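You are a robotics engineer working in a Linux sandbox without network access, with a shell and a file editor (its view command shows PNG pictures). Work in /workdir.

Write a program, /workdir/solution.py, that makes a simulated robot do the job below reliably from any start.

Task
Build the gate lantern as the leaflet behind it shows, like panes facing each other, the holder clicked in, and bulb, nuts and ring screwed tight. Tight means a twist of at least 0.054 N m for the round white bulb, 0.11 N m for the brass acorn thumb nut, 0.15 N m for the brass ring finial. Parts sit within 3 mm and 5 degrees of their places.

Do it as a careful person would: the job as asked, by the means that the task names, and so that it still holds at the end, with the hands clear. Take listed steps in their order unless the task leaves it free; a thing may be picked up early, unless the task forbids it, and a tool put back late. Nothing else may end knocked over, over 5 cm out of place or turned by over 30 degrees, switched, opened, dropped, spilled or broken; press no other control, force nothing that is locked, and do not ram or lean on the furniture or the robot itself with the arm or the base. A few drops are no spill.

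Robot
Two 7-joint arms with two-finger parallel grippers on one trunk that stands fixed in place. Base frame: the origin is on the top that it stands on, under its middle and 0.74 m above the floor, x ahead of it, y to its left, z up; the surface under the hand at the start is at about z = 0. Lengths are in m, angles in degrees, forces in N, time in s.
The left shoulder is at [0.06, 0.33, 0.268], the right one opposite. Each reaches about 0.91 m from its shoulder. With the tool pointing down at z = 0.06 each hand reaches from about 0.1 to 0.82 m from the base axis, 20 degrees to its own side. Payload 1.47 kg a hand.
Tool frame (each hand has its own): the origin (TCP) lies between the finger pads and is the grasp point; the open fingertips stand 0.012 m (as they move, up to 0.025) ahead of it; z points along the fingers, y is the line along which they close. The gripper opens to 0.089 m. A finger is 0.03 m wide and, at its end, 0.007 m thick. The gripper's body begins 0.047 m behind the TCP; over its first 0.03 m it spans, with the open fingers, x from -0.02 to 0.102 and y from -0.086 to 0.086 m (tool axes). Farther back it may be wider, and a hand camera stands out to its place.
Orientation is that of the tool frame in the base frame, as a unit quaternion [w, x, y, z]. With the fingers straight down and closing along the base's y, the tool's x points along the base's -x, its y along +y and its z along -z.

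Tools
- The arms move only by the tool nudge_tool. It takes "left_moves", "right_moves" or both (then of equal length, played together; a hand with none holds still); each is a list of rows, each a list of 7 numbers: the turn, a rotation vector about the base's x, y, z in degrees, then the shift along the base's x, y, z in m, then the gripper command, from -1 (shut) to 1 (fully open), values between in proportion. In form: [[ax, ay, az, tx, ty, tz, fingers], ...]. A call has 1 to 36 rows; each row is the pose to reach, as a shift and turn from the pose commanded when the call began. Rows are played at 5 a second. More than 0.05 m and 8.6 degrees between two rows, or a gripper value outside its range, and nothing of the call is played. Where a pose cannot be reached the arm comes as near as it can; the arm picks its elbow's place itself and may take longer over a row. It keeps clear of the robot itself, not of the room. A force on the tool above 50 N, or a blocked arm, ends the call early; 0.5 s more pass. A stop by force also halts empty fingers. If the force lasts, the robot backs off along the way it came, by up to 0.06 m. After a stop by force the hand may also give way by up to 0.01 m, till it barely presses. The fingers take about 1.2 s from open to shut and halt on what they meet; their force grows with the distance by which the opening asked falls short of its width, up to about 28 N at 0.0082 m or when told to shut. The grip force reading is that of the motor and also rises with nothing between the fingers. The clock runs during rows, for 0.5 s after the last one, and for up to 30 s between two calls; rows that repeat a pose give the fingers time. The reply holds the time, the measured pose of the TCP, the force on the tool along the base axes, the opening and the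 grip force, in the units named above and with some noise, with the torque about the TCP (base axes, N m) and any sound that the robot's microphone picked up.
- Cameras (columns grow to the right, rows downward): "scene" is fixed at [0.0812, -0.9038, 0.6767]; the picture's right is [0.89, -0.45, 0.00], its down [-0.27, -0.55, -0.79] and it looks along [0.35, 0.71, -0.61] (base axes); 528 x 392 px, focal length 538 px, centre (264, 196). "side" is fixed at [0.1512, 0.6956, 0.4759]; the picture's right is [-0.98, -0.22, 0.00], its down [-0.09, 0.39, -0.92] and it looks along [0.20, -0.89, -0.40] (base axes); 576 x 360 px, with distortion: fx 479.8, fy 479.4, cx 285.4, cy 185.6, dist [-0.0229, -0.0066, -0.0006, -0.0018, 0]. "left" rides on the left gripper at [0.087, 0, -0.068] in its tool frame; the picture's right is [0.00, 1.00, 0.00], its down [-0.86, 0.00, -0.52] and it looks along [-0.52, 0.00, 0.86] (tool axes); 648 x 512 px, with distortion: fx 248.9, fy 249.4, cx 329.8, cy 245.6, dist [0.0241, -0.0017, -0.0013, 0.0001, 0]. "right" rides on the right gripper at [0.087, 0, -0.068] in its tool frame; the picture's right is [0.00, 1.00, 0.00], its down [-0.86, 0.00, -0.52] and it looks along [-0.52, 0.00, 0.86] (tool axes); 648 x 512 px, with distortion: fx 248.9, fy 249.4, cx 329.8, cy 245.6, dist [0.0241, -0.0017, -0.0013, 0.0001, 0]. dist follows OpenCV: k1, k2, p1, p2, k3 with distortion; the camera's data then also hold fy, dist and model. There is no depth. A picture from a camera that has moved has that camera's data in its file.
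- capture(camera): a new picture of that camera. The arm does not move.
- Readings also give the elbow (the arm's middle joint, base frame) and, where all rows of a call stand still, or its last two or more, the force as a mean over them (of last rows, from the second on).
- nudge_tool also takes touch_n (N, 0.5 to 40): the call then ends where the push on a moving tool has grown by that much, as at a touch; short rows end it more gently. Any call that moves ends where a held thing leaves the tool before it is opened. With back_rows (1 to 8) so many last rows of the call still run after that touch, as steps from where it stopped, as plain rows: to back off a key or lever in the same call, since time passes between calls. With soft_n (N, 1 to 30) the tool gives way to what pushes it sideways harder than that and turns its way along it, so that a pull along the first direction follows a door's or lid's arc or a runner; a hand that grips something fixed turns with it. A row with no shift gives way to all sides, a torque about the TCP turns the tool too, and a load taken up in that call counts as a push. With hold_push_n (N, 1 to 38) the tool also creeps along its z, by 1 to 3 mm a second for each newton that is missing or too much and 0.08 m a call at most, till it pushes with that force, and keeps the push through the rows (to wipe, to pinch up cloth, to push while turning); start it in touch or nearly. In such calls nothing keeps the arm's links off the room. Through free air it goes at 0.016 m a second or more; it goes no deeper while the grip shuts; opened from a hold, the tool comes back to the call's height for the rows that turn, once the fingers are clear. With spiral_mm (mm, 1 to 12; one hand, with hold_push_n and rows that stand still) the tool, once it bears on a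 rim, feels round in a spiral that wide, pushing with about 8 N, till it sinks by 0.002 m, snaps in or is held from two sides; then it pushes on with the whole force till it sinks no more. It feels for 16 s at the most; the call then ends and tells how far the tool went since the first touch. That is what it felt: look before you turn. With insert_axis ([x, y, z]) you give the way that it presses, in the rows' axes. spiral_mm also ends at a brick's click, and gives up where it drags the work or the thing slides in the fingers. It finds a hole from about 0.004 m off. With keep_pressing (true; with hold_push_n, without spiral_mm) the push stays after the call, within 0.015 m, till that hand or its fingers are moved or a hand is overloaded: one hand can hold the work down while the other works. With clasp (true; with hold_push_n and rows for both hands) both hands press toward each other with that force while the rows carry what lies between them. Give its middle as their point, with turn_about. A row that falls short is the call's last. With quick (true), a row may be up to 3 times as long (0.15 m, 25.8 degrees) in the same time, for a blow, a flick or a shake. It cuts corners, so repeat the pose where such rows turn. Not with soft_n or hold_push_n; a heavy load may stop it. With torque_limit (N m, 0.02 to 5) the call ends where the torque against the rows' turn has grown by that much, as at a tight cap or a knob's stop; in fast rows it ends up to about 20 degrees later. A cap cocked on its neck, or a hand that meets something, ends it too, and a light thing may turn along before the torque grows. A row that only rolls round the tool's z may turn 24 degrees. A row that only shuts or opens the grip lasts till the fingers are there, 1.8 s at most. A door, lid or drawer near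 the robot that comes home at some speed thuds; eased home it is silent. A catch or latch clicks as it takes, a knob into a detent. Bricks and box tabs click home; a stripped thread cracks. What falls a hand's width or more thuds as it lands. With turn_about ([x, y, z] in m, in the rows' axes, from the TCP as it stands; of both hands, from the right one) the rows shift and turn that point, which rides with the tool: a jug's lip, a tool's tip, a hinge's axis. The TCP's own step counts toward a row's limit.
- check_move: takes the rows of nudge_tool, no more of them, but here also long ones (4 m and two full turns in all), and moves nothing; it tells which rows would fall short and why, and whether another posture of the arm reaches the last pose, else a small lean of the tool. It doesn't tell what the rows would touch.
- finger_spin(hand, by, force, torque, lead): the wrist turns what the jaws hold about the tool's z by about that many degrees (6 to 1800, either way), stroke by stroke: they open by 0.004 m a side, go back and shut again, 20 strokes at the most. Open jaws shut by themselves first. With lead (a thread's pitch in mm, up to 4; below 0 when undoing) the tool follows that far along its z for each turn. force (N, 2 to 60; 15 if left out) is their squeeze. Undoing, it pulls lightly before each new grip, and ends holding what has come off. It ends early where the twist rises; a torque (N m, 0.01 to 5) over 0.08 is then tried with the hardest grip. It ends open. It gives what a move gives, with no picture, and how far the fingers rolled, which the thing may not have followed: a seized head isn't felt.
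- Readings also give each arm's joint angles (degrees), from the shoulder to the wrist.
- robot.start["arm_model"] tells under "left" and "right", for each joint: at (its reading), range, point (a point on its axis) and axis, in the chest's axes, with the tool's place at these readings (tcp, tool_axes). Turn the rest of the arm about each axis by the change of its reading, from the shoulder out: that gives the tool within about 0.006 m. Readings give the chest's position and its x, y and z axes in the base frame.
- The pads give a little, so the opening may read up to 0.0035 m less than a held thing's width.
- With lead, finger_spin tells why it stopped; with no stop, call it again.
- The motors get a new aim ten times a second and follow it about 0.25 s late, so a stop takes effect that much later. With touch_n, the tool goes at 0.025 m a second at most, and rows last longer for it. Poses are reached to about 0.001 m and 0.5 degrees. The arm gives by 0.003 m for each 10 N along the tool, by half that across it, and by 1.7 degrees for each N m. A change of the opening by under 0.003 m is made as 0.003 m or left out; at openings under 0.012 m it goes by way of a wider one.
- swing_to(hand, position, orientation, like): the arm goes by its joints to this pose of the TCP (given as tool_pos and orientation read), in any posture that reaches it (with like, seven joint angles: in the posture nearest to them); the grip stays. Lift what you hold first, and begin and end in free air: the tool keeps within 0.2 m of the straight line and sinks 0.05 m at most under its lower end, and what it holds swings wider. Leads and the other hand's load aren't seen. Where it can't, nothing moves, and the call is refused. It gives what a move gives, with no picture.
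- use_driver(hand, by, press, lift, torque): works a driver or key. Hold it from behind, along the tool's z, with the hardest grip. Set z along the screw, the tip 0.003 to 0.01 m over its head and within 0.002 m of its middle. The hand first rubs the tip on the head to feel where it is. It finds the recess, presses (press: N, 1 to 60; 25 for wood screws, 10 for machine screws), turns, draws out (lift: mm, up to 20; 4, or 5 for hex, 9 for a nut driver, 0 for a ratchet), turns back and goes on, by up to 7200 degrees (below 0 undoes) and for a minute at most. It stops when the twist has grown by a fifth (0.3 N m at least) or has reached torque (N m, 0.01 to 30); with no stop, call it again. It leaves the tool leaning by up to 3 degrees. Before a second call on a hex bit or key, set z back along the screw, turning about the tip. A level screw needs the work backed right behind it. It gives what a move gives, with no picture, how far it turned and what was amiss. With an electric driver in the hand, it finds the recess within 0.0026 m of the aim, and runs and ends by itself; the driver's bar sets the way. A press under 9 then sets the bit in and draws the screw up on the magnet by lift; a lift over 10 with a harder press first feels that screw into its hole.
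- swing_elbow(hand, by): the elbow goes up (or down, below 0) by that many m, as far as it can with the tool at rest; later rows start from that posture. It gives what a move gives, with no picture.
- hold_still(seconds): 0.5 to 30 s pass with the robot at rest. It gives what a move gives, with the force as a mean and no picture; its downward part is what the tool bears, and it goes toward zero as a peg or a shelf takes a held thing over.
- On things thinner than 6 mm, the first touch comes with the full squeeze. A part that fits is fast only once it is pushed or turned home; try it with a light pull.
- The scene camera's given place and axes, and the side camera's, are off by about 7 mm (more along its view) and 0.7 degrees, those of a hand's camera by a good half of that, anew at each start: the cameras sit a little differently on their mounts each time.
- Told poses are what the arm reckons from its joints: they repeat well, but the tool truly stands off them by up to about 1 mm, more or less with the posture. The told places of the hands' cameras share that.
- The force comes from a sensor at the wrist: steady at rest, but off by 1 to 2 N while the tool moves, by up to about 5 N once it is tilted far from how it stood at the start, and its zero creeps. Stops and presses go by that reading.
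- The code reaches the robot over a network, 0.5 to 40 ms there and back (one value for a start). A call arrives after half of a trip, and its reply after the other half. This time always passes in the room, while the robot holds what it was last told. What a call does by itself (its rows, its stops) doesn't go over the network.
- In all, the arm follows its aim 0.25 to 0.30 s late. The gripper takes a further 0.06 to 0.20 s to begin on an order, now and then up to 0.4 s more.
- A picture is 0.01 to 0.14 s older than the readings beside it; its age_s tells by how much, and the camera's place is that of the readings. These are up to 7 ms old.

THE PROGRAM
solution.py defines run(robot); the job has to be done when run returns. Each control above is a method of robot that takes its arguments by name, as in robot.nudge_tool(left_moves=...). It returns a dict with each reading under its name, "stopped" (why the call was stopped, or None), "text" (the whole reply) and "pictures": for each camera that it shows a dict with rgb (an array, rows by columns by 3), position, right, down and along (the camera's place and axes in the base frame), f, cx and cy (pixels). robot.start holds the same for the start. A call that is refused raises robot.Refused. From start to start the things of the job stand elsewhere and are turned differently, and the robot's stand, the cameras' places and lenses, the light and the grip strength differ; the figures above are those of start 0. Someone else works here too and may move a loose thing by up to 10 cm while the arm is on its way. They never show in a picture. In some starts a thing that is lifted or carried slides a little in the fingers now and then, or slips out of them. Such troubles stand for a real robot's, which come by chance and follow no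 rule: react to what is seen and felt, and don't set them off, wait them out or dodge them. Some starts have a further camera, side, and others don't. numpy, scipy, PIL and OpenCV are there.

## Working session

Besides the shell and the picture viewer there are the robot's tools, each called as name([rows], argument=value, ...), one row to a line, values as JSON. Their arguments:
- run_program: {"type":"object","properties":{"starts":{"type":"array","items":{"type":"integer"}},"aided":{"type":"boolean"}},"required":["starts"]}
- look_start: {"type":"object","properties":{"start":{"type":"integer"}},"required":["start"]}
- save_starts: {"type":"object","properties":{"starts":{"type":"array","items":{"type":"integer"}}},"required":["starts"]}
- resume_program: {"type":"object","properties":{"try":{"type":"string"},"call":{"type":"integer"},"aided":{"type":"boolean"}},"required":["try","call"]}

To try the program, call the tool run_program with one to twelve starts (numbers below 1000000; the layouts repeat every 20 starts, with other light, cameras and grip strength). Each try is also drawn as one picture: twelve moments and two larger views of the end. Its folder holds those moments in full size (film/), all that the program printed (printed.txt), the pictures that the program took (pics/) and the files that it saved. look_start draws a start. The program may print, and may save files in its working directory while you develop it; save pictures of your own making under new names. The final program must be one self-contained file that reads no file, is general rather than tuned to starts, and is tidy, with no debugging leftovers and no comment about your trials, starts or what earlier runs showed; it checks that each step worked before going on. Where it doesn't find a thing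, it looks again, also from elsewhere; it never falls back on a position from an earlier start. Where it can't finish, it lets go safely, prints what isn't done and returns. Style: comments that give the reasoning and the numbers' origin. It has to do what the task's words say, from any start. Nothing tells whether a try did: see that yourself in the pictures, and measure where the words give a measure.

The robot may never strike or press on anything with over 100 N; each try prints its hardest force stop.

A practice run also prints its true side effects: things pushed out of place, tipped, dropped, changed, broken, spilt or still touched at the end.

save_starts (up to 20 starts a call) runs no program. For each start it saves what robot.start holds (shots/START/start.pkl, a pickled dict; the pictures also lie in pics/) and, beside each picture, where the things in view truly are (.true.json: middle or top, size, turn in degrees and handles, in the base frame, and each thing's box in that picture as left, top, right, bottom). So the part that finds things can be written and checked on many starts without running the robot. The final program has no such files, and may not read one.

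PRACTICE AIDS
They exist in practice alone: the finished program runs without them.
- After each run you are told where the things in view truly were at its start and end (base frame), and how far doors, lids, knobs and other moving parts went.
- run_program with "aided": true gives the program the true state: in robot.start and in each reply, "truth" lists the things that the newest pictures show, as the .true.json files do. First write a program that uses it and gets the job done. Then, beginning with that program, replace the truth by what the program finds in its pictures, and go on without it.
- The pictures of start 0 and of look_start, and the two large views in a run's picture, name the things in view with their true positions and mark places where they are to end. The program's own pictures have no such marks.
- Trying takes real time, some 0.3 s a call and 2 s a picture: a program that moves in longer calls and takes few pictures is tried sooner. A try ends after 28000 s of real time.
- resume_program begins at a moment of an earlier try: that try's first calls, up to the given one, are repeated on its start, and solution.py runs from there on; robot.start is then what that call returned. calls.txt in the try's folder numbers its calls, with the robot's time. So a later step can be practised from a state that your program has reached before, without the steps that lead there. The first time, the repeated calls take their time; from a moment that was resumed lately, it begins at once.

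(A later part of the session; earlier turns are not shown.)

```bash
cd /workdir && cat src/10_geometry.py src/20_gripper.py src/30_vision.py
```

```text
import copy
import itertools
from contextlib import contextmanager
from functools import cached_property, lru_cache

import cv2
import numpy as np
from scipy import ndimage
from scipy.optimize import least_squares
from scipy.spatial import cKDTree
from scipy.spatial.transform import Rotation

MM = 0.001
X, Y, Z = np.eye(3)


# ---------------------------------------------------------------- poses

def turn(axis, degrees):
    return Rotation.from_rotvec(np.asarray(axis, float) * degrees, degrees=True).as_matrix()


def pose(p=(0, 0, 0), R=np.eye(3)):
    T = np.eye(4)
    T[:3, :3], T[:3, 3] = R, p
    return T


def inv(T):
    return pose(-T[:3, :3].T @ T[:3, 3], T[:3, :3].T)


def apply(T, points):
    return np.asarray(points, float) @ T[:3, :3].T + T[:3, 3]


def shifted(T, d):
    return pose(T[:3, 3] + d, T[:3, :3])


def raised(T, height):
    return shifted(T, Z * height)


def backed(T, distance):
    """A tool's pose drawn back along its own z."""
    return shifted(T, -T[:3, 2] * distance)


def unit(v):
    v = np.asarray(v, float)
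    return v / np.maximum(np.linalg.norm(v, axis=-1, keepdims=True), 1e-12)


def rotvec(R):
    return Rotation.from_matrix(R).as_rotvec(degrees=True)


def apart(A, B):
    """The angle between two poses."""
    return float(np.linalg.norm(rotvec(A[:3, :3] @ B[:3, :3].T)))


def wrap(angle, period=360):
    return (angle + period / 2) % period - period / 2


def heading(v):
    return float(np.degrees(np.arctan2(v[1], v[0])))


def angle_between(a, b):
    return float(np.degrees(np.arccos(np.clip(unit(a) @ unit(b), -1, 1))))


def swing(a, b):
    """The smallest rotation that takes direction a to direction b."""
    return turn(unit(np.cross(a, b)), angle_between(a, b))


# ---------------------------------------------------------------- shapes

class Mesh:
    """Edges (two ends and the two faces' normals) and triangles of a solid."""

    def __init__(self, ends, normals, tris, tri_normals):
        self.ends, self.normals, self.tris, self.tri_normals = ends, normals, tris, tri_normals
        # Faces that meet at over 23 degrees show a line even where both are in view.
        self.crease = (normals[:, 0] * normals[:, 1]).sum(1) < np.cos(np.radians(23))

    def __add__(self, other):
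        return Mesh(*(np.concatenate(pair) for pair in zip(self.arrays(), other.arrays())))

    def arrays(self):
        return self.ends, self.normals, self.tris, self.tri_normals

    def at(self, T):
        R = T[:3, :3]
        return Mesh(apply(T, self.ends), self.normals @ R.T, apply(T, self.tris), self.tri_normals @ R.T)

    def skin(self, spacing=2.5 * MM):
        """Points all over the faces, one in each cube of that size."""
        clouds = []
        for tri in self.tris:
            n = int(np.linalg.norm(tri - tri[[1, 2, 0]], axis=1).max() / spacing) + 1
            u, v = np.triu_indices(n + 1)
            clouds.append(np.c_[u, v - u, n - v] / n @ tri)
        points = np.concatenate([self.tris.reshape(-1, 3)] + clouds)
        return points[np.unique((points / spacing).round(), axis=0, return_index=True)[1]]


def loft(rings):
    """A skin over closed rings of points (mm), anticlockwise, listed from below round the outside."""
    p = np.asarray(rings, float) * MM
    q = np.roll(p, -1, axis=1)
    normal = unit(np.cross(q[1:] - p[:-1], p[1:] - q[:-1]))
    for band in normal:
        if np.all(np.abs(band[:, 2]) > 0.9999):     # a flat cap, also over a grooved outline
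            band[:] = Z * np.sign(band[:, 2].sum())
    ends = np.concatenate([np.stack([p[1:-1], q[1:-1]], 2), np.stack([q[:-1], q[1:]], 2)]).reshape(-1, 2, 3)
    sides = np.concatenate([np.stack([normal[:-1], normal[1:]], 2),
                            np.stack([normal, np.roll(normal, -1, axis=1)], 2)]).reshape(-1, 2, 3)
    tris = np.concatenate([np.stack([p[:-1], q[:-1], q[1:]], 2), np.stack([p[:-1], q[1:], p[1:]], 2)]).reshape(-1, 3, 3)
    real = np.linalg.norm(ends[:, 0] - ends[:, 1], axis=1) > 1e-7
    solid = np.linalg.norm(np.cross(tris[:, 1] - tris[:, 0], tris[:, 2] - tris[:, 0]), axis=1) > 1e-12
    return Mesh(ends[real], sides[real], tris[solid], np.tile(normal.reshape(-1, 3), (2, 1))[solid])


def lathe(profile, sides=32):
    """A solid from its (radius, height) outline in mm; with few sides the radius is that of the flats."""
    a = (np.arange(sides) + 0.5) * 2 * np.pi / sides
    k = 1 / np.cos(np.pi / sides) if sides <= 8 else 1 / np.cos(np.pi / sides) ** 0.5
    return loft([np.c_[k * r * np.cos(a), k * r * np.sin(a), np.full(sides, z)] for r, z in profile])


def prism(outline, z0, z1):
    o = np.asarray(outline, float)
    mid = o * 0 + o.mean(0)
    return loft([np.c_[xy, np.full(len(o), z)] for xy, z in ((mid, z0), (o, z0), (o, z1), (mid, z1))])


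def box(x0, x1, y0, y1, z0, z1):
    return prism([(x0, y0), (x1, y0), (x1, y1), (x0, y1)], z0, z1)


def bore(radius, z):
    """The mouth of a hole in a level face."""
    return lathe([(radius + 0.01, z), (radius, z), (radius, z - 0.01)], 20)


def fourfold(mesh):
    copies = [mesh.at(pose(R=turn(Z, a))) for a in (0, 90, 180, 270)]
    return sum(copies[1:], copies[0])


# ---------------------------------------------------------------- the gripper's shape

WIDEST = 88.8 * MM
CAMERA_SEAT = pose([0.087, 0, -0.068], np.array([[0, 1, 0], [-0.8549, 0, -0.5188], [-0.5188, 0, 0.8549]]).T)


def fingertip(opening):
    """How far the fingertips stand ahead of the TCP: 12 mm when open, up to 25 mm on their 55 mm links."""
    return -0.030 + np.sqrt(0.055 ** 2 - (0.0355 - (WIDEST - opening) / 2) ** 2)


def gripper_boxes(opening):
    """Boxes (mm, tool frame) round pads, finger backs, knuckles, body and camera, measured on side views."""
    y, t = opening / MM / 2, fingertip(opening) / MM
    finger = [(-15, 15, y, y + 7, t - 42, t), (-9, 9, y, y + 13, t - 42, t - 9),
              (-16, 16, y + 1, y + 28, t - 56, t - 42), (-16, 16, y + 1, y + 49, t - 95, t - 56)]
    mirrored = [(x0, x1, -y1, -y0, z0, z1) for x0, x1, y0, y1, z0, z1 in finger]
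    return finger + mirrored + [(-22, 22, -53, 53, -80, -47), (-38, 38, -53, 53, -190, -80),
                                (-56, -33, -14, 14, -120, -83), (70, 108, -12, 12, -102, -58)]


def gripper_mesh(opening):
    boxes = [box(*b) for b in gripper_boxes(opening)]
    return sum(boxes[1:], boxes[0])


@lru_cache(maxsize=32)
def gripper_points(opening):
    """Points on the gripper's boxes, about 5 mm apart."""
    clouds = []
    for b in gripper_boxes(opening):
        axes = [np.linspace(lo, hi, int((hi - lo) / 5) + 2) for lo, hi in zip(b[::2], b[1::2])]
        grid = np.stack(np.meshgrid(*axes, indexing='ij'), -1)
        skin = np.ones(grid.shape[:3], bool)
        skin[1:-1, 1:-1, 1:-1] = False
        clouds.append(grid[skin])
    return np.concatenate(clouds) * MM


def down(facing):
    """The tool pointing straight down, its camera on the side that this heading names."""
    return turn(Z, facing) @ np.diag([1.0, -1.0, -1.0])


def lean_and_facing(R):
    """A tool's orientation as down(facing) followed by a lean (rotation vector)."""
    lean = swing(-Z, R[:, 2])
    return rotvec(lean), heading(lean.T @ R[:, 0])


# ---------------------------------------------------------------- pictures

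def ramp(value, start, end):
    return np.clip((value - start) / (end - start), 0, 1)


def sample(image, uv):
    """Values of an image at pixel positions of any shape; zero outside."""
    flat = np.asarray(uv, np.float32).reshape(-1, 2)
    padded = np.resize(flat, (len(flat) // 1024 + 1, 1024, 2))      # OpenCV takes no long single row
    values = cv2.remap(image, padded, None, cv2.INTER_LINEAR).reshape(-1, *image.shape[2:])
    return values[:len(flat)].reshape(*np.shape(uv)[:-1], *image.shape[2:])


class View:
    """A hand camera's picture, with the camera's pose: the told one times the error of its mount."""

    def __init__(self, picture, mount, opening):
        axes = np.array([picture['right'], picture['down'], picture['along']], float).T
        self.told = pose(picture['position'], Rotation.from_matrix(axes).as_matrix())
        self.tool = self.told @ inv(CAMERA_SEAT)
        self.focal = np.array([picture['f'], picture.get('fy', picture['f'])], float)
        self.centre = np.array([picture['cx'], picture['cy']], float) - 0.5     # told from the first pixel's corner
        self.dist = np.asarray(picture.get('dist', np.zeros(5)), float)
        self.smooth = cv2.GaussianBlur(np.asarray(picture['rgb'], np.float32), (0, 0), 0.6)
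        self.opening, self.wood = opening, None
        self.remount(mount)

    def remount(self, mount):
        self.T = self.told @ mount
        self.free = self.beside_gripper(margin=9 if np.array_equal(mount, np.eye(4)) else 2)

    @property
    def eye(self):
        return self.T[:3, 3]

    def beside_gripper(self, margin):
        """The pixels that the own fingers and the gripper's body (the lowest sixth) leave free."""
        covered = np.zeros(self.smooth.shape[:2], np.uint8)
        for b in gripper_boxes(self.opening)[:8]:
            corners = np.array(list(itertools.product(b[:2], b[2:4], b[4:]))) * MM
            cv2.fillConvexPoly(covered, cv2.convexHull(self.project(apply(self.tool, corners)).round().astype(int)), 1)
        covered[len(covered) * 5 // 6:] = 1
        return cv2.dilate(covered, np.ones((2 * margin + 1,) * 2)) == 0

    def project(self, points):
        """Pixel columns and rows; points behind the camera or far aside land outside the picture."""
        c = apply(inv(self.T), points)
        depth = np.maximum(c[..., 2], 1e-6)
        x, y = np.clip(c[..., 0] / depth, -2, 2), np.clip(c[..., 1] / depth, -2, 2)
        k1, k2, p1, p2, k3 = self.dist
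        r2 = x * x + y * y
        k = 1 + r2 * (k1 + r2 * (k2 + r2 * k3))
        bent = np.stack([x * k + 2 * p1 * x * y + p2 * (r2 + 2 * x * x),
                         y * k + p1 * (r2 + 2 * y * y) + 2 * p2 * x * y], -1)
        return bent * self.focal + self.centre

    def inside(self, uv):
        return np.all((uv > 3) & (uv < np.array(self.free.shape[::-1]) - 4), axis=-1)

    def sees(self, points):
        uv = self.project(points)
        return self.inside(uv) & (sample(self.free.view(np.uint8), uv) > 0)

    def hidden(self, points, mesh, slack=0.7 * MM):
        """Which points lie behind a face of the mesh."""
        towards = ((self.eye - mesh.tris[:, 0]) * mesh.tri_normals).sum(1) > 0
        tris = (mesh.tris[towards] - self.eye).astype(np.float32)
        ray = (points - self.eye).astype(np.float32)
        if not len(tris) or not len(ray):
            return np.zeros(len(ray), bool)
        # The ray's weights on the three corners: all positive inside, summing to over 1 behind.
        duals = np.cross(tris[:, [1, 2, 0]], tris[:, [2, 0, 1]])
        volume = (duals[:, 0] * tris[:, 0]).sum(1)
        duals = (duals / np.where(np.abs(volume) < 1e-14, 1e-14, volume)[:, None, None]).transpose(1, 2, 0).copy()
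        limit = 1 + slack / np.linalg.norm(ray, axis=1, keepdims=True)
        behind = np.zeros(len(ray), bool)
        for k in range(0, len(ray), 64):
            a, b, c = (ray[k:k + 64] @ duals[i] for i in range(3))
            behind[k:k + 64] = ((a > 0) & (b > 0) & (c > 0) & (a + b + c > limit[k:k + 64])).any(1)
        return behind

    def outline(self, mesh, blockers=(), held=False, spacing=2.5):
        """Points on the mesh's visible lines, some pixels apart, the lines' directions and, on its rim, the way out.
        A held thing may lie in front of the fingers, so there these count as one more blocker."""
        a, b = mesh.ends[:, 0], mesh.ends[:, 1]
        facing = np.einsum('ijk,ik->ij', mesh.normals, self.eye - (a + b) / 2) > 0
        drawn = np.flatnonzero((facing[:, 0] != facing[:, 1]) | (facing[:, 0] & mesh.crease))
        length = np.minimum(np.linalg.norm(self.project(a[drawn]) - self.project(b[drawn]), axis=1), 600) / spacing
        ends = np.cumsum(length)
        marks = np.arange(0.5, ends[-1], 1.0) if len(ends) else np.zeros(0)
        k = np.searchsorted(ends, marks)
        edge, t = drawn[k], 1 - (ends[k] - marks) / length[k]
        points = a[edge] + t[:, None] * (b - a)[edge]
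        keep = self.inside(self.project(points)) if held else self.sees(points)
        for solid in (mesh, *blockers, *([gripper_mesh(self.opening).at(self.tool)] if held else [])):
            keep[keep] = ~self.hidden(points[keep], solid)
        edge = edge[keep]
        return points[keep], unit(b - a)[edge], mesh.normals[edge].sum(1) * (facing[edge, :1] != facing[edge, 1:])

    def across(self, points, directions):
        """Pixels of the points, their lines' normals in the picture, and the pixels gained per metre of shift."""
        uv = self.project(points)
        normal = unit(self.project(points + 1e-4 * directions) - uv)[:, ::-1] * [1, -1]
        return uv, normal, np.stack([(self.project(points + 1e-4 * e) - uv) / 1e-4 for e in (X, Y, Z)], 1)

    def edges_near(self, uv, normal, reach):
        """For each point the offset (pixels along its normal) and strength of the best colour step within reach."""
        s = np.arange(-reach - 1.5, reach + 1.51, 0.5)
        line = uv[:, None] + s[None, :, None] * normal[:, None]
        tangent = (normal[:, ::-1] * [1, -1])[:, None]
        profile = sum(cv2.remap(self.smooth, (line + k * tangent).astype(np.float32), None, cv2.INTER_CUBIC,
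                                borderMode=cv2.BORDER_REPLICATE) for k in (-1, 0, 1)) / 3
        step = np.linalg.norm(profile[:, 2:] - profile[:, :-2], axis=2)
        before, here, after = step[:, :-2], step[:, 1:-1], step[:, 2:]
        s = s[2:-2]
        merit = np.where((here >= before) & (here > after), np.sqrt(here) * np.exp(-0.7 * (s / reach) ** 2), 0)
        i = (np.arange(len(uv)), merit.argmax(1))
        bend = np.minimum(before[i] - 2 * here[i] + after[i], -1e-6)
        offset = s[i[1]] + np.clip(0.25 * (before[i] - after[i]) / bend, -0.25, 0.25)
        return offset, np.where(merit[i] > 0, here[i], 0)

    @cached_property
    def grain(self):
        """The way that lines run at each pixel, as the cosine and sine of twice their normal's angle; short
        where the contrast is low. Clutter averages out to nothing in it."""
        gx, gy = (cv2.Sobel(self.smooth, cv2.CV_32F, *d) / 8 for d in ((1, 0), (0, 1)))
        xx, yy, xy = (cv2.GaussianBlur(product.sum(2), (0, 0), 0.8) for product in (gx * gx, gy * gy, gx * gy))
        return np.dstack([xx - yy, 2 * xy]) / (xx + yy + 7.0 ** 2)[..., None]

    def agreement(self, uv, normal):
        twice = np.stack([normal[:, 0] ** 2 - normal[:, 1] ** 2, 2 * normal[:, 0] * normal[:, 1]], 1)
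        return (sample(self.grain, uv) * twice).sum(-1)

    def colour(self, name):
        """How well each pixel fits a material. The tints are logarithms of ratios to the board's wood, which
        takes out the light and the camera's cast; the limits lie between the materials' measured clusters."""
        red, light, blue = np.moveaxis(np.log(self.smooth / self.wood + 0.03), 2, 0)
        red, blue = red - light, blue - light
        grey = ramp(blue, 0.05, 0.13) * ramp(red, -0.23, -0.19)
        return {'grey': lambda: grey * ramp(light, -0.5, -0.2),
                'white': lambda: grey * ramp(light, -0.22, 0.1),
                'black': lambda: np.maximum(grey * ramp(light, -0.12, -0.42), ramp(light, -0.9, -1.3) * ramp(red, 0.1, 0)),
                'copper': lambda: ramp(red, 0.12, 0.25) * ramp(blue + 1.3 * red, -0.05, 0.1),
                'brown': lambda: ramp(red, 0.03, 0.09) * ramp(red, 0.3, 0.2) * ramp(blue, -0.3, -0.2),
                'amber': lambda: ramp(blue, -0.1, -0.3) * ramp(blue + 1.3 * red, 0.05, -0.1) * ramp(red, 0, 0.1),
                'brass': lambda: ramp(blue, -0.06, -0.25) * ramp(blue + 1.3 * red, 0, -0.15) * ramp(red, -0.2, -0.1),
                'wood': lambda: ramp(np.hypot(red, blue), 0.12, 0.06),
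                'vivid': lambda: ramp(np.maximum(np.abs(red), blue), 0.4, 0.55)}[name]().astype(np.float32)


# ---------------------------------------------------------------- fitting a shape to pictures

def moved(T, step, pivot):
    """T after a step (mm and degrees, along the pivot's axes) about the pivot."""
    return pivot @ pose(step[:3] * MM, turn(step[3:], 1)) @ inv(pivot) @ T


def fit(mesh, T, views, pivot, spread, blockers=(), held_in=None, reaches=(4, 3, 2, 1.5, 1.5)):
    """The pose near T at which the mesh's lines lie on the pictures' edges.
    spread tells how far off T may be, in mm and degrees along the pivot's axes. Blur makes things look some
    0.4 pixels larger or smaller all round; that is a seventh unknown, or it would be taken for nearness."""
    total, prior = np.zeros(7), np.r_[spread, 0.4] ** -2.0
    for reach in reaches:
        A, b = np.diag(prior), -prior * total
        for view in views:
            points, directions, outward = view.outline(mesh.at(T), blockers, view is held_in)
            if len(points) < 5:
                continue
            uv, normal, rate = view.across(points, directions)
            rate = np.einsum('nij,nj->ni', rate, normal)
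            grows = np.sign((rate * outward).sum(1))
            offset, strength = view.edges_near(uv + total[6] * grows[:, None] * normal, normal, reach)
            rate = rate @ pivot[:3, :3]
            J = np.c_[rate * MM, np.radians(np.cross(apply(inv(pivot), points), rate)), grows]
            # Faint and far-off edges count for little. Points on lines that run alike share their errors, so
            # that any number of them tell no more than ten would: a short edge holds its own against a long one.
            trust = ramp(strength, 3, 28) ** 2
            degree = np.degrees(np.arctan2(*normal.T)).round().astype(int) % 180
            alike = ndimage.convolve1d(np.bincount(degree, trust, 180), np.ones(29), mode='wrap')[degree]
            weight = trust / (1 + (2.5 * offset / reach) ** 2) ** 2 / (1 + alike / 10) / 0.35 ** 2
            A += J.T @ (J * weight[:, None])
            b += J.T @ (weight * offset)
        step = np.linalg.solve(A, b)
        T, total = moved(T, step[:6], pivot), total + step
    return T


def likeness(mesh, T, views, shifts=np.zeros((1, 3)), blockers=(), held_in=None):
    """How well the mesh's lines run along the pictures' own, from 0 (clutter) to 1, for each shift of T."""
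    total, count = np.zeros(len(shifts)), 0
    for view in views:
        points, directions, _ = view.outline(mesh.at(T), blockers, view is held_in)
        if len(points):
            uv, normal, rate = view.across(points, directions)
            total += view.agreement(uv + np.einsum('si,nij->snj', shifts, rate), normal).sum(1)
            count += len(points)
    return total / max(count, 25)


def best_pose(mesh, poses, shifts, views, blockers=()):
    """The best looking of the poses, each tried with all the shifts."""
    scores = np.array([likeness(mesh, T, views, shifts, blockers) for T in poses])
    i, j = np.unravel_index(scores.argmax(), scores.shape)
    return shifted(poses[i], shifts[j])


def patch(half, step):
    """Level shifts on a square grid."""
    s = np.arange(-half, half + step / 2, step)
    return np.array([(x, y, 0) for x in s for y in s]) * MM
```

```bash
cd /workdir && cat src/35_parts.py src/40_finding.py
```

```text
# ---------------------------------------------------------------- the kit
# Sizes in mm, from outlines fitted to close pictures. A part's origin is the middle of its foot, z its way up.

BOARD = 12 * MM         # the parts lie on a board this thick, on the top that the robot stands on
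ROD = 46                # the four rods stand this far from the middle along both axes
DECK = 18               # the base's upper face
ROD_TOP = 128


def circle(radius, z, n=12):
    a = np.arange(n) * 2 * np.pi / n
    return np.c_[radius * np.cos(a), radius * np.sin(a), np.full(n, z)]


def square(half, z):
    return np.array([turn(Z, a) @ (half, s * half, z) for a in (0, 90, 180, 270) for s in (-1, -0.5, 0, 0.5)])


def octagon(half, z):
    """The roof's outline: the sides that run along its spigot are the longer ones."""
    return np.array([turn(Z, a) @ (half, s * 0.477 * half, z) for a in (0, 90, 180, 270) for s in (-1, 1)])


def arc(r, z, radius, degrees):
    return [(r + radius * np.cos(a), z + radius * np.sin(a)) for a in np.radians(degrees)]


class Kind:
    """A sort of thing. spots are points on or in it that show its colour; period is the turn about z after which
    it looks the same (0 if round); rests are the ways it can lie: (tilt about its y, height of its support over the
    board); falls are further ones that it takes only after a fall."""

    def __init__(self, name, mesh, colour, spots, period=0, rests=((0, 0),), falls=()):
        self.name, self.mesh, self.colour, self.period = name, mesh, colour, period
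        self.rests, self.falls = rests, falls
        self.spots = np.concatenate(spots) * MM
        self.skin = mesh.skin()
        self.height = self.skin[:, 2].max()
        self.middle = Z * self.height / 2
        self.bulk = self.skin.mean(0)       # near the centre of mass
        self.radius = np.linalg.norm(self.skin[:, :2], axis=1).max()

    def joined(self, other, T):
        both = copy.copy(self)
        both.mesh, both.skin = self.mesh + other.mesh.at(T), np.concatenate([self.skin, apply(T, other.skin)])
        if other.colour == self.colour:
            both.spots = np.concatenate([self.spots, apply(T, other.spots)])
        return both

    def yaws_to_try(self, upright):
        """Turns round a first guess, in steps that move the farthest corner by about 2 mm."""
        if upright and not self.period:
            return (0,)
        step = np.degrees(2 * MM / (self.radius if upright else max(self.radius, self.height / 2)))
        if upright and self in (POST, ROOF):        # their patches of colour tell nothing of their turn
            return np.arange(-45, 45, step)
        return step * (np.arange(-5, 5) if self.radius < 15 * MM else np.arange(-3, 4))

    def resting(self, tilt, support, yaw=0.0, xy=(0, 0)):
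        R = turn(Z, yaw) @ turn(Y, tilt)
        return pose([*(xy - (R @ self.middle)[:2]), BOARD + support * MM - (self.skin @ R[2]).min()], R)


def post_outline():
    side = np.array([(9, -9), (9, -2.1), (5.6, -2.1), (5.6, 2.1), (9, 2.1)])
    return np.concatenate([side @ turn(Z, a)[:2, :2].T for a in (0, 90, 180, 270)])


CORNER = pose([ROD * MM, ROD * MM, 0])
LOOP = pose([0, 0, 27.3 * MM], turn(Y, 90))       # the finial's loop stands in its y-z plane

BASE = Kind('base', lathe([(0, 0), (65.5, 0), (65.5, 9), (59.5, 9), (59.5, DECK), (0, DECK)], 4)
            + fourfold(lathe([(2.4, DECK), (2.4, ROD_TOP - 1), (1.7, ROD_TOP), (0, ROD_TOP)], 16).at(CORNER))
            + lathe([(4.3, DECK), (4.3, 31), (3.5, 32), (0, 32)], 16),
            'black', [square(62, 9), square(56, 18), square(50, 18), square(28, 18)], 90)
HOLDER = Kind('lamp holder', lathe([(0, 14), (6, 14), (6, 0), (13, 0), (13, 44.5), (7.2, 44.5), (7.2, 28), (0, 28)]),
              'white', [circle(10, 44, 20), circle(9, 30, 6), circle(9, 15, 6), circle(9, 2, 6)], rests=((0, 0), (90, 0)))
REFLECTOR = Kind('reflector', lathe([(13.5, 30), (27.3, 0), (29.3, 0), (17, 30), (17, 40), (13.5, 40), (13.5, 30)]),
                 'grey', [circle(15.2, 40, 20)])
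BULB = Kind('bulb', lathe([(0, 0), (3, 0), (6.5, 3), (6.5, 15), (8.5, 20.4), (12.9, 32.4)]
                          + arc(0, 53.5, 20.5, range(-30, 91, 15))),
            'white', [circle(16, 54), circle(8, 38, 6), circle(8, 68, 6)], rests=((0, 0), (73, 0)))
STAND = Kind('bulb stand', lathe([(7.5, 0), (17.8, 0), (17.8, 15), (7.5, 15), (7.5, 0)]), 'brown', [circle(13, 15)])
POST = Kind('post', prism(post_outline(), 0, 95) + bore(2.8, 95),
            'black', [circle(7, z, 4) for z in (15, 40, 65, 90)], 90, falls=((90, 0),))
PANE_SPOTS = [[(0, y, z) for y in range(-36, 37, 12) for z in (4, 25, 45, 65, 85)]]
PANE_FALLS = (90, 0), (90, 22), (66, 0), (60, 22), (40, 0)      # flat, across two racks, leaning on something
AMBER = Kind('amber pane', box(-1.5, 1.5, -39.5, 39.5, 0, 88), 'amber', PANE_SPOTS, 180, falls=PANE_FALLS)
OPAL = Kind('opal pane', AMBER.mesh, 'white', PANE_SPOTS, 180, falls=PANE_FALLS)
PANES = AMBER, OPAL
FRAME = Kind('top frame', lathe([(34, 3), (34, 0), (59, 0), (59, 6), (34, 6), (34, 3)], 4)
             + fourfold(bore(3.55, 6).at(CORNER)),
             'black', [square(56, 6), square(37, 6)], 90, rests=((0, 16), (0, 0)))
NUT = Kind('nut', lathe([(0, 0), (8.4, 0), (8.4, 10.5), (7.9, 12.5), (6.7, 14.3), (4.8, 15.8), (2.5, 16.7), (0, 17)], 24),
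           'brass', [circle(6, 3, 6), circle(6, 11, 6)], falls=((90, 0),))
ROOF = Kind('roof', lathe([(28.3, 9), (28.3, 0), (31, 0), (33, 2.5), (33, 9)], 4)      # the spigot for the frame's opening
            + loft([octagon(0, 9), octagon(49.7, 9), octagon(49.7, 12.7), octagon(14.8, 36.3), octagon(0, 36.3)])
            + lathe([(12.9, 36.3), (12.9, 51.8), (0, 51.8)], 24) + lathe([(2.45, 51.8), (2.45, 67.8), (1.8, 68.8), (0, 68.8)], 16),
            'copper', [circle(46, 13, 16), circle(28, 25), circle(9, 45, 6)], 90)
DISC = Kind('rain disc', lathe([(3, 5), (3, 0), (24, 0), (24, 7), (3, 10), (3, 5)]),
            'black', [circle(21, 7, 16), circle(11, 7, 8)], rests=((0, 10), (0, 0)))
RING = Kind('ring finial', lathe([(0, 8), (2.6, 8), (2.6, 1.5), (4.2, 0), (12.9, 0), (12.9, 11), (0, 16)], 24)
            + lathe(arc(14.1, 0, 3.25, np.arange(0, 383, 22.5)), 28).at(LOOP),
            'brass', [circle(10, 5, 8), apply(LOOP, circle(15, 0, 14) * MM) / MM], 180,
            rests=((0, 0), (105, 0), (105, -12), (130, -12), (150, -12)))


class Thing:
    def __init__(self, kind, T, merit=1.0):
        self.kind, self.T, self.merit = kind, T, merit

    @property
    def mesh(self):
        return self.kind.mesh.at(self.T)

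    @property
    def skin(self):
        return apply(self.T, self.kind.skin)

    @property
    def middle(self):
        return apply(self.T, self.kind.middle)

    @property
    def upright(self):
        return angle_between(self.T[:3, 2], Z) < 12


# ---------------------------------------------------------------- finding things

LIKE = 0.33     # outlines that fit reach a likeness of 0.45 to 0.8, chance matches seldom 0.3
WIDE_BORE = 7.1     # with its countersink the holder's bore for the bulb looks 7.3 mm in radius, that for the stub 6.6


def best_views(views, thing, n=5):
    """The nearest views that show most of the thing."""
    points = thing.skin[::25]
    showing = [view for view in views if view.sees(points).mean() > 0.6]
    return sorted(showing, key=lambda view: np.linalg.norm(view.eye - thing.middle))[:n]


def refine(thing, views, search=4, yaws=(0,), blockers=()):
    """Slide and turn the thing on its support to where it looks best, then fit its pose."""
    kind, T, shifts = thing.kind, thing.T, patch(search, 1)
    # A fallen pane may lean on anything, so with several views its tilt and height are sought too, in turn.
    leaning = kind in PANES and not thing.upright and len(views) > 1
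    for axis, angles in [(Y, range(-12, 13, 3)), (Z, yaws)] * 2 if leaning else [(Z, yaws)]:
        pivot = pose(apply(T, kind.middle), turn(Z, heading(T[:3, 2])))
        turned = [moved(T, np.r_[0, 0, 0, axis * angle], pivot) for angle in angles]
        T = best_pose(kind.mesh, turned, shifts @ (pivot[:3, :3] @ swing(Z, axis)).T, views, blockers)
    # What stands is level and at its support's height; a finial or pane that lies may lean on an edge, but
    # one view cannot tell its height.
    if thing.upright:
        spread = (4, 4, 0.05, 0.01, 0.01, 6 if kind.period else 0.01)
    elif kind in (RING, *PANES):
        spread = (4, 4, 3 if len(views) > 1 else 0.7, 10, 10, 10)
    else:
        spread = (4, 4, 0.3, 0.3, 0.3, 10)
    reaches = (4, 3, 2, 1.5) if thing.upright else (5, 4, 3, 3, 2, 2, 1.5)
    T = fit(kind.mesh, T, views, pose(apply(T, kind.middle)), spread, blockers, reaches=reaches)
    return Thing(kind, T, likeness(kind.mesh, T, views, blockers=blockers)[0])


class Survey:
    """Views of the work top, and for each place and height the share of them in which it has a given colour."""
    CELL = 2 * MM

    def __init__(self, views, corner=(0.1, -0.65), size=(0.55, 1.15)):
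        self.views, self.corner = views, np.array(corner)
        self.grid = np.stack(np.meshgrid(*(np.arange(0, s, self.CELL) for s in size), indexing='ij'), -1) + corner
        self.votes, self.colour, self.masks = {}, None, []

    def vote(self, colour, z):
        z = 3 * round(z / MM / 3)
        if (colour, z) not in self.votes:
            if colour != self.colour:
                self.colour = colour
                self.masks = [(np.dstack([view.colour(colour), view.free]) * 255 * view.free[..., None]).astype(np.uint8)
                              for view in self.views]
            coarse = np.dstack([self.grid[::4, ::4], np.full(self.grid[::4, ::4].shape[:2], z * MM)])
            both = 0
            for view, mask in zip(self.views, self.masks):
                # Where the view shows each place, and its say there: near views count most.
                say = np.exp(-(np.linalg.norm(coarse - view.eye, axis=2) / 0.25) ** 2) / 255
                uv, say = (cv2.warpAffine(a.astype(np.float32), 4 * np.eye(2, 3), self.grid.shape[1::-1])
                           for a in (view.project(coarse), say))
                both = both + cv2.remap(mask, uv, None, cv2.INTER_LINEAR) * say[..., None]
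            self.votes[colour, z] = both[..., 0] / (both[..., 1] + 0.03)
        return self.votes[colour, z]

    def footprint(self, things):
        taken = np.zeros(self.grid.shape[:2], np.uint8)
        for thing in things:
            cells = ((thing.skin[:, 1::-1] - self.corner[::-1]) / self.CELL).round().astype(np.int32)
            cv2.fillConvexPoly(taken, cv2.convexHull(cells), 1)
        return taken > 0

    def board(self):
        """The board's outline: the least rectangle round the wood's largest patch, with what stands on it."""
        wood = ndimage.binary_opening(self.vote('wood', BOARD) > 0.5, iterations=2)
        labels = ndimage.label(ndimage.binary_closing(wood, iterations=4))[0]
        largest = labels == np.bincount(labels[labels > 0]).argmax()
        centre, size, yaw = cv2.minAreaRect((self.grid[largest] / MM).astype(np.float32))
        if abs(wrap(yaw, 180)) > 45:
            size, yaw = size[::-1], yaw + 90
        return pose([*np.array(centre) * MM, BOARD], turn(Z, wrap(yaw, 180))), np.array(size) * MM / 2

    def guesses(self, kind, rests, barred, n):
        """For each way of resting, the places and turns at which most of the kind's spots have its colour."""
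        for tilt, support in rests:
            period = 360 if tilt else kind.period
            yaws = np.arange(0, period, min(np.degrees(6 * MM / kind.radius), 15)) if period else [0]
            best, which = np.zeros((2, *barred.shape), np.float32)
            for yaw in yaws:
                score = sum(np.roll(self.vote(kind.colour, spot[2]) * ~barred, -(spot[:2] / self.CELL).round().astype(int), (0, 1))
                            for spot in apply(kind.resting(tilt, support, yaw), kind.spots)) * ~barred / len(kind.spots)
                which[score > best], best = yaw, np.maximum(best, score)
            peaks = np.argwhere((best == ndimage.maximum_filter(best, 9)) & (best > max(0.15, 0.35 * best.max())))
            for cell in sorted(map(tuple, peaks), key=lambda c: -best[c])[:n]:
                yield Thing(kind, kind.resting(tilt, support, which[cell], self.grid[cell]), best[cell])

    def find(self, kind, count=1, others=(), barred=False, rests=None):
        """The best matches by colour and outline, clear of the other things."""
        guesses = list(self.guesses(kind, rests or kind.rests, self.footprint(others) | barred, count + 7))
        rough = [likeness(kind.mesh, guess.T, best_views(self.views, guess, 3), patch(6, 1.5)).max() for guess in guesses]
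        matches = []
        for i in np.argsort([-(0.2 + look) * guess.merit for look, guess in zip(rough, guesses)])[:count + 4]:
            guess, views = guesses[i], best_views(self.views, guesses[i])
            # Leaning on an edge, the finial's loop is not level; and a pane's colour does not tell its longer sides.
            spins = {RING: [turn(Z, a) for a in (-20, 20, -40, 40)], AMBER: [turn(X, 90)], OPAL: [turn(X, 90)]}
            for R in [np.eye(3)] + spins.get(kind, []) * (not guess.upright):
                spun = Thing(kind, guess.T @ pose(kind.middle - R @ kind.middle, R))
                match = refine(spun, views, 18 if kind in PANES else 7, kind.yaws_to_try(guess.upright))
                match.merit *= ramp(guess.merit, -0.3, 0.6)
                matches.append(match)
        return matches


def pick_out(matches, count=1, least=LIKE):
    """The best of the matches that are not one and the same thing."""
    found = []
    for match in sorted(matches, key=lambda match: -match.merit):
        if match.merit > least and all(np.linalg.norm((match.middle - other.middle)[:2]) > 15 * MM for other in found):
            found.append(match)
    return found[:count]


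def mouth(view, T):
    """The radius (mm) of the dark bore in the top of a holder at about T: where the mean light on circles round its
    middle is half way up. Blur does not shift that. The middle is where dark inside and light outside differ most."""
    radii = np.arange(3, 11, 0.5)
    circles = np.array([circle(radius, 44, 24) for radius in radii]) * MM + patch(3, 0.25)[:, None, None]
    light = sample(view.smooth, view.project(apply(T, circles))).mean((2, 3))
    light = light[(light[:, -6:].mean(1) - light[:, :7].mean(1)).argmax()]
    return radii[-1] + 0.25 - 0.5 * ramp(light, light[:3].mean(), light[-2:].mean()).sum()


def wood_colour(views):
    """The board's colour: the commonest warm one in the work area in front of the robot. The wood's red is 1.35
    to 1.65 times its blue; the mat's and the black parts' is about 1, that of copper and brass over 2."""
    area = patch(120, 8) * [1, 2, 1] + [0.35, -0.05, BOARD]
    colours = np.concatenate([sample(view.smooth, view.project(area[view.sees(area)])) for view in views])
    red, blue = colours[:, 0], colours[:, 2]
    return np.median(colours[(red > 1.2 * blue) & (red < 2 * blue)], 0)


def calibrate(views, base):
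    """The camera mount's error, from views of the base with the wrist turned different ways: only the true
    mount puts the base in one and the same place, level and on the board, in all of them."""
    marks = np.array([(x, y, z) for x in (-ROD, ROD) for y in (-ROD, ROD) for z in (DECK, ROD_TOP)]) * MM
    seen = []
    for view in views:
        # The mount is off by up to 12 mm, most of all along the line of sight.
        shifts = patch(12, 1.5)
        starts = [shifted(base.T, unit(base.middle - view.eye) * depth * MM) for depth in range(-12, 13, 3)]
        scores = [likeness(BASE.mesh, T, [view], shifts) for T in starts]
        fits = [fit(BASE.mesh, shifted(starts[i], shifts[scores[i].argmax()]), [view], pose(base.middle), (3, 3, 3, 1, 1, 1))
                for i in np.argsort(-np.max(scores, 1))[:3]]
        T = max(fits, key=lambda T: likeness(BASE.mesh, T, [view])[0])
        seen.append(apply(inv(view.T) @ T, marks))

    def misfit(x):
        mount = moved(np.eye(4), x[:6], np.eye(4))
        places = apply(moved(base.T, np.array([x[6], x[7], 0, 0, 0, x[8]]), base.T), marks)
        errors = [apply(view.told @ mount, points) - places for view, points in zip(views, seen)]
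        return np.r_[np.ravel(errors) / MM, x[:3] / 5, x[3:6] / 0.5]      # mounts are off by some 4 mm and 0.4 degrees

    x = least_squares(misfit, np.zeros(9), loss='soft_l1').x
    return moved(np.eye(4), x[:6], np.eye(4)), np.abs(misfit(x)[:-6]).mean()
```

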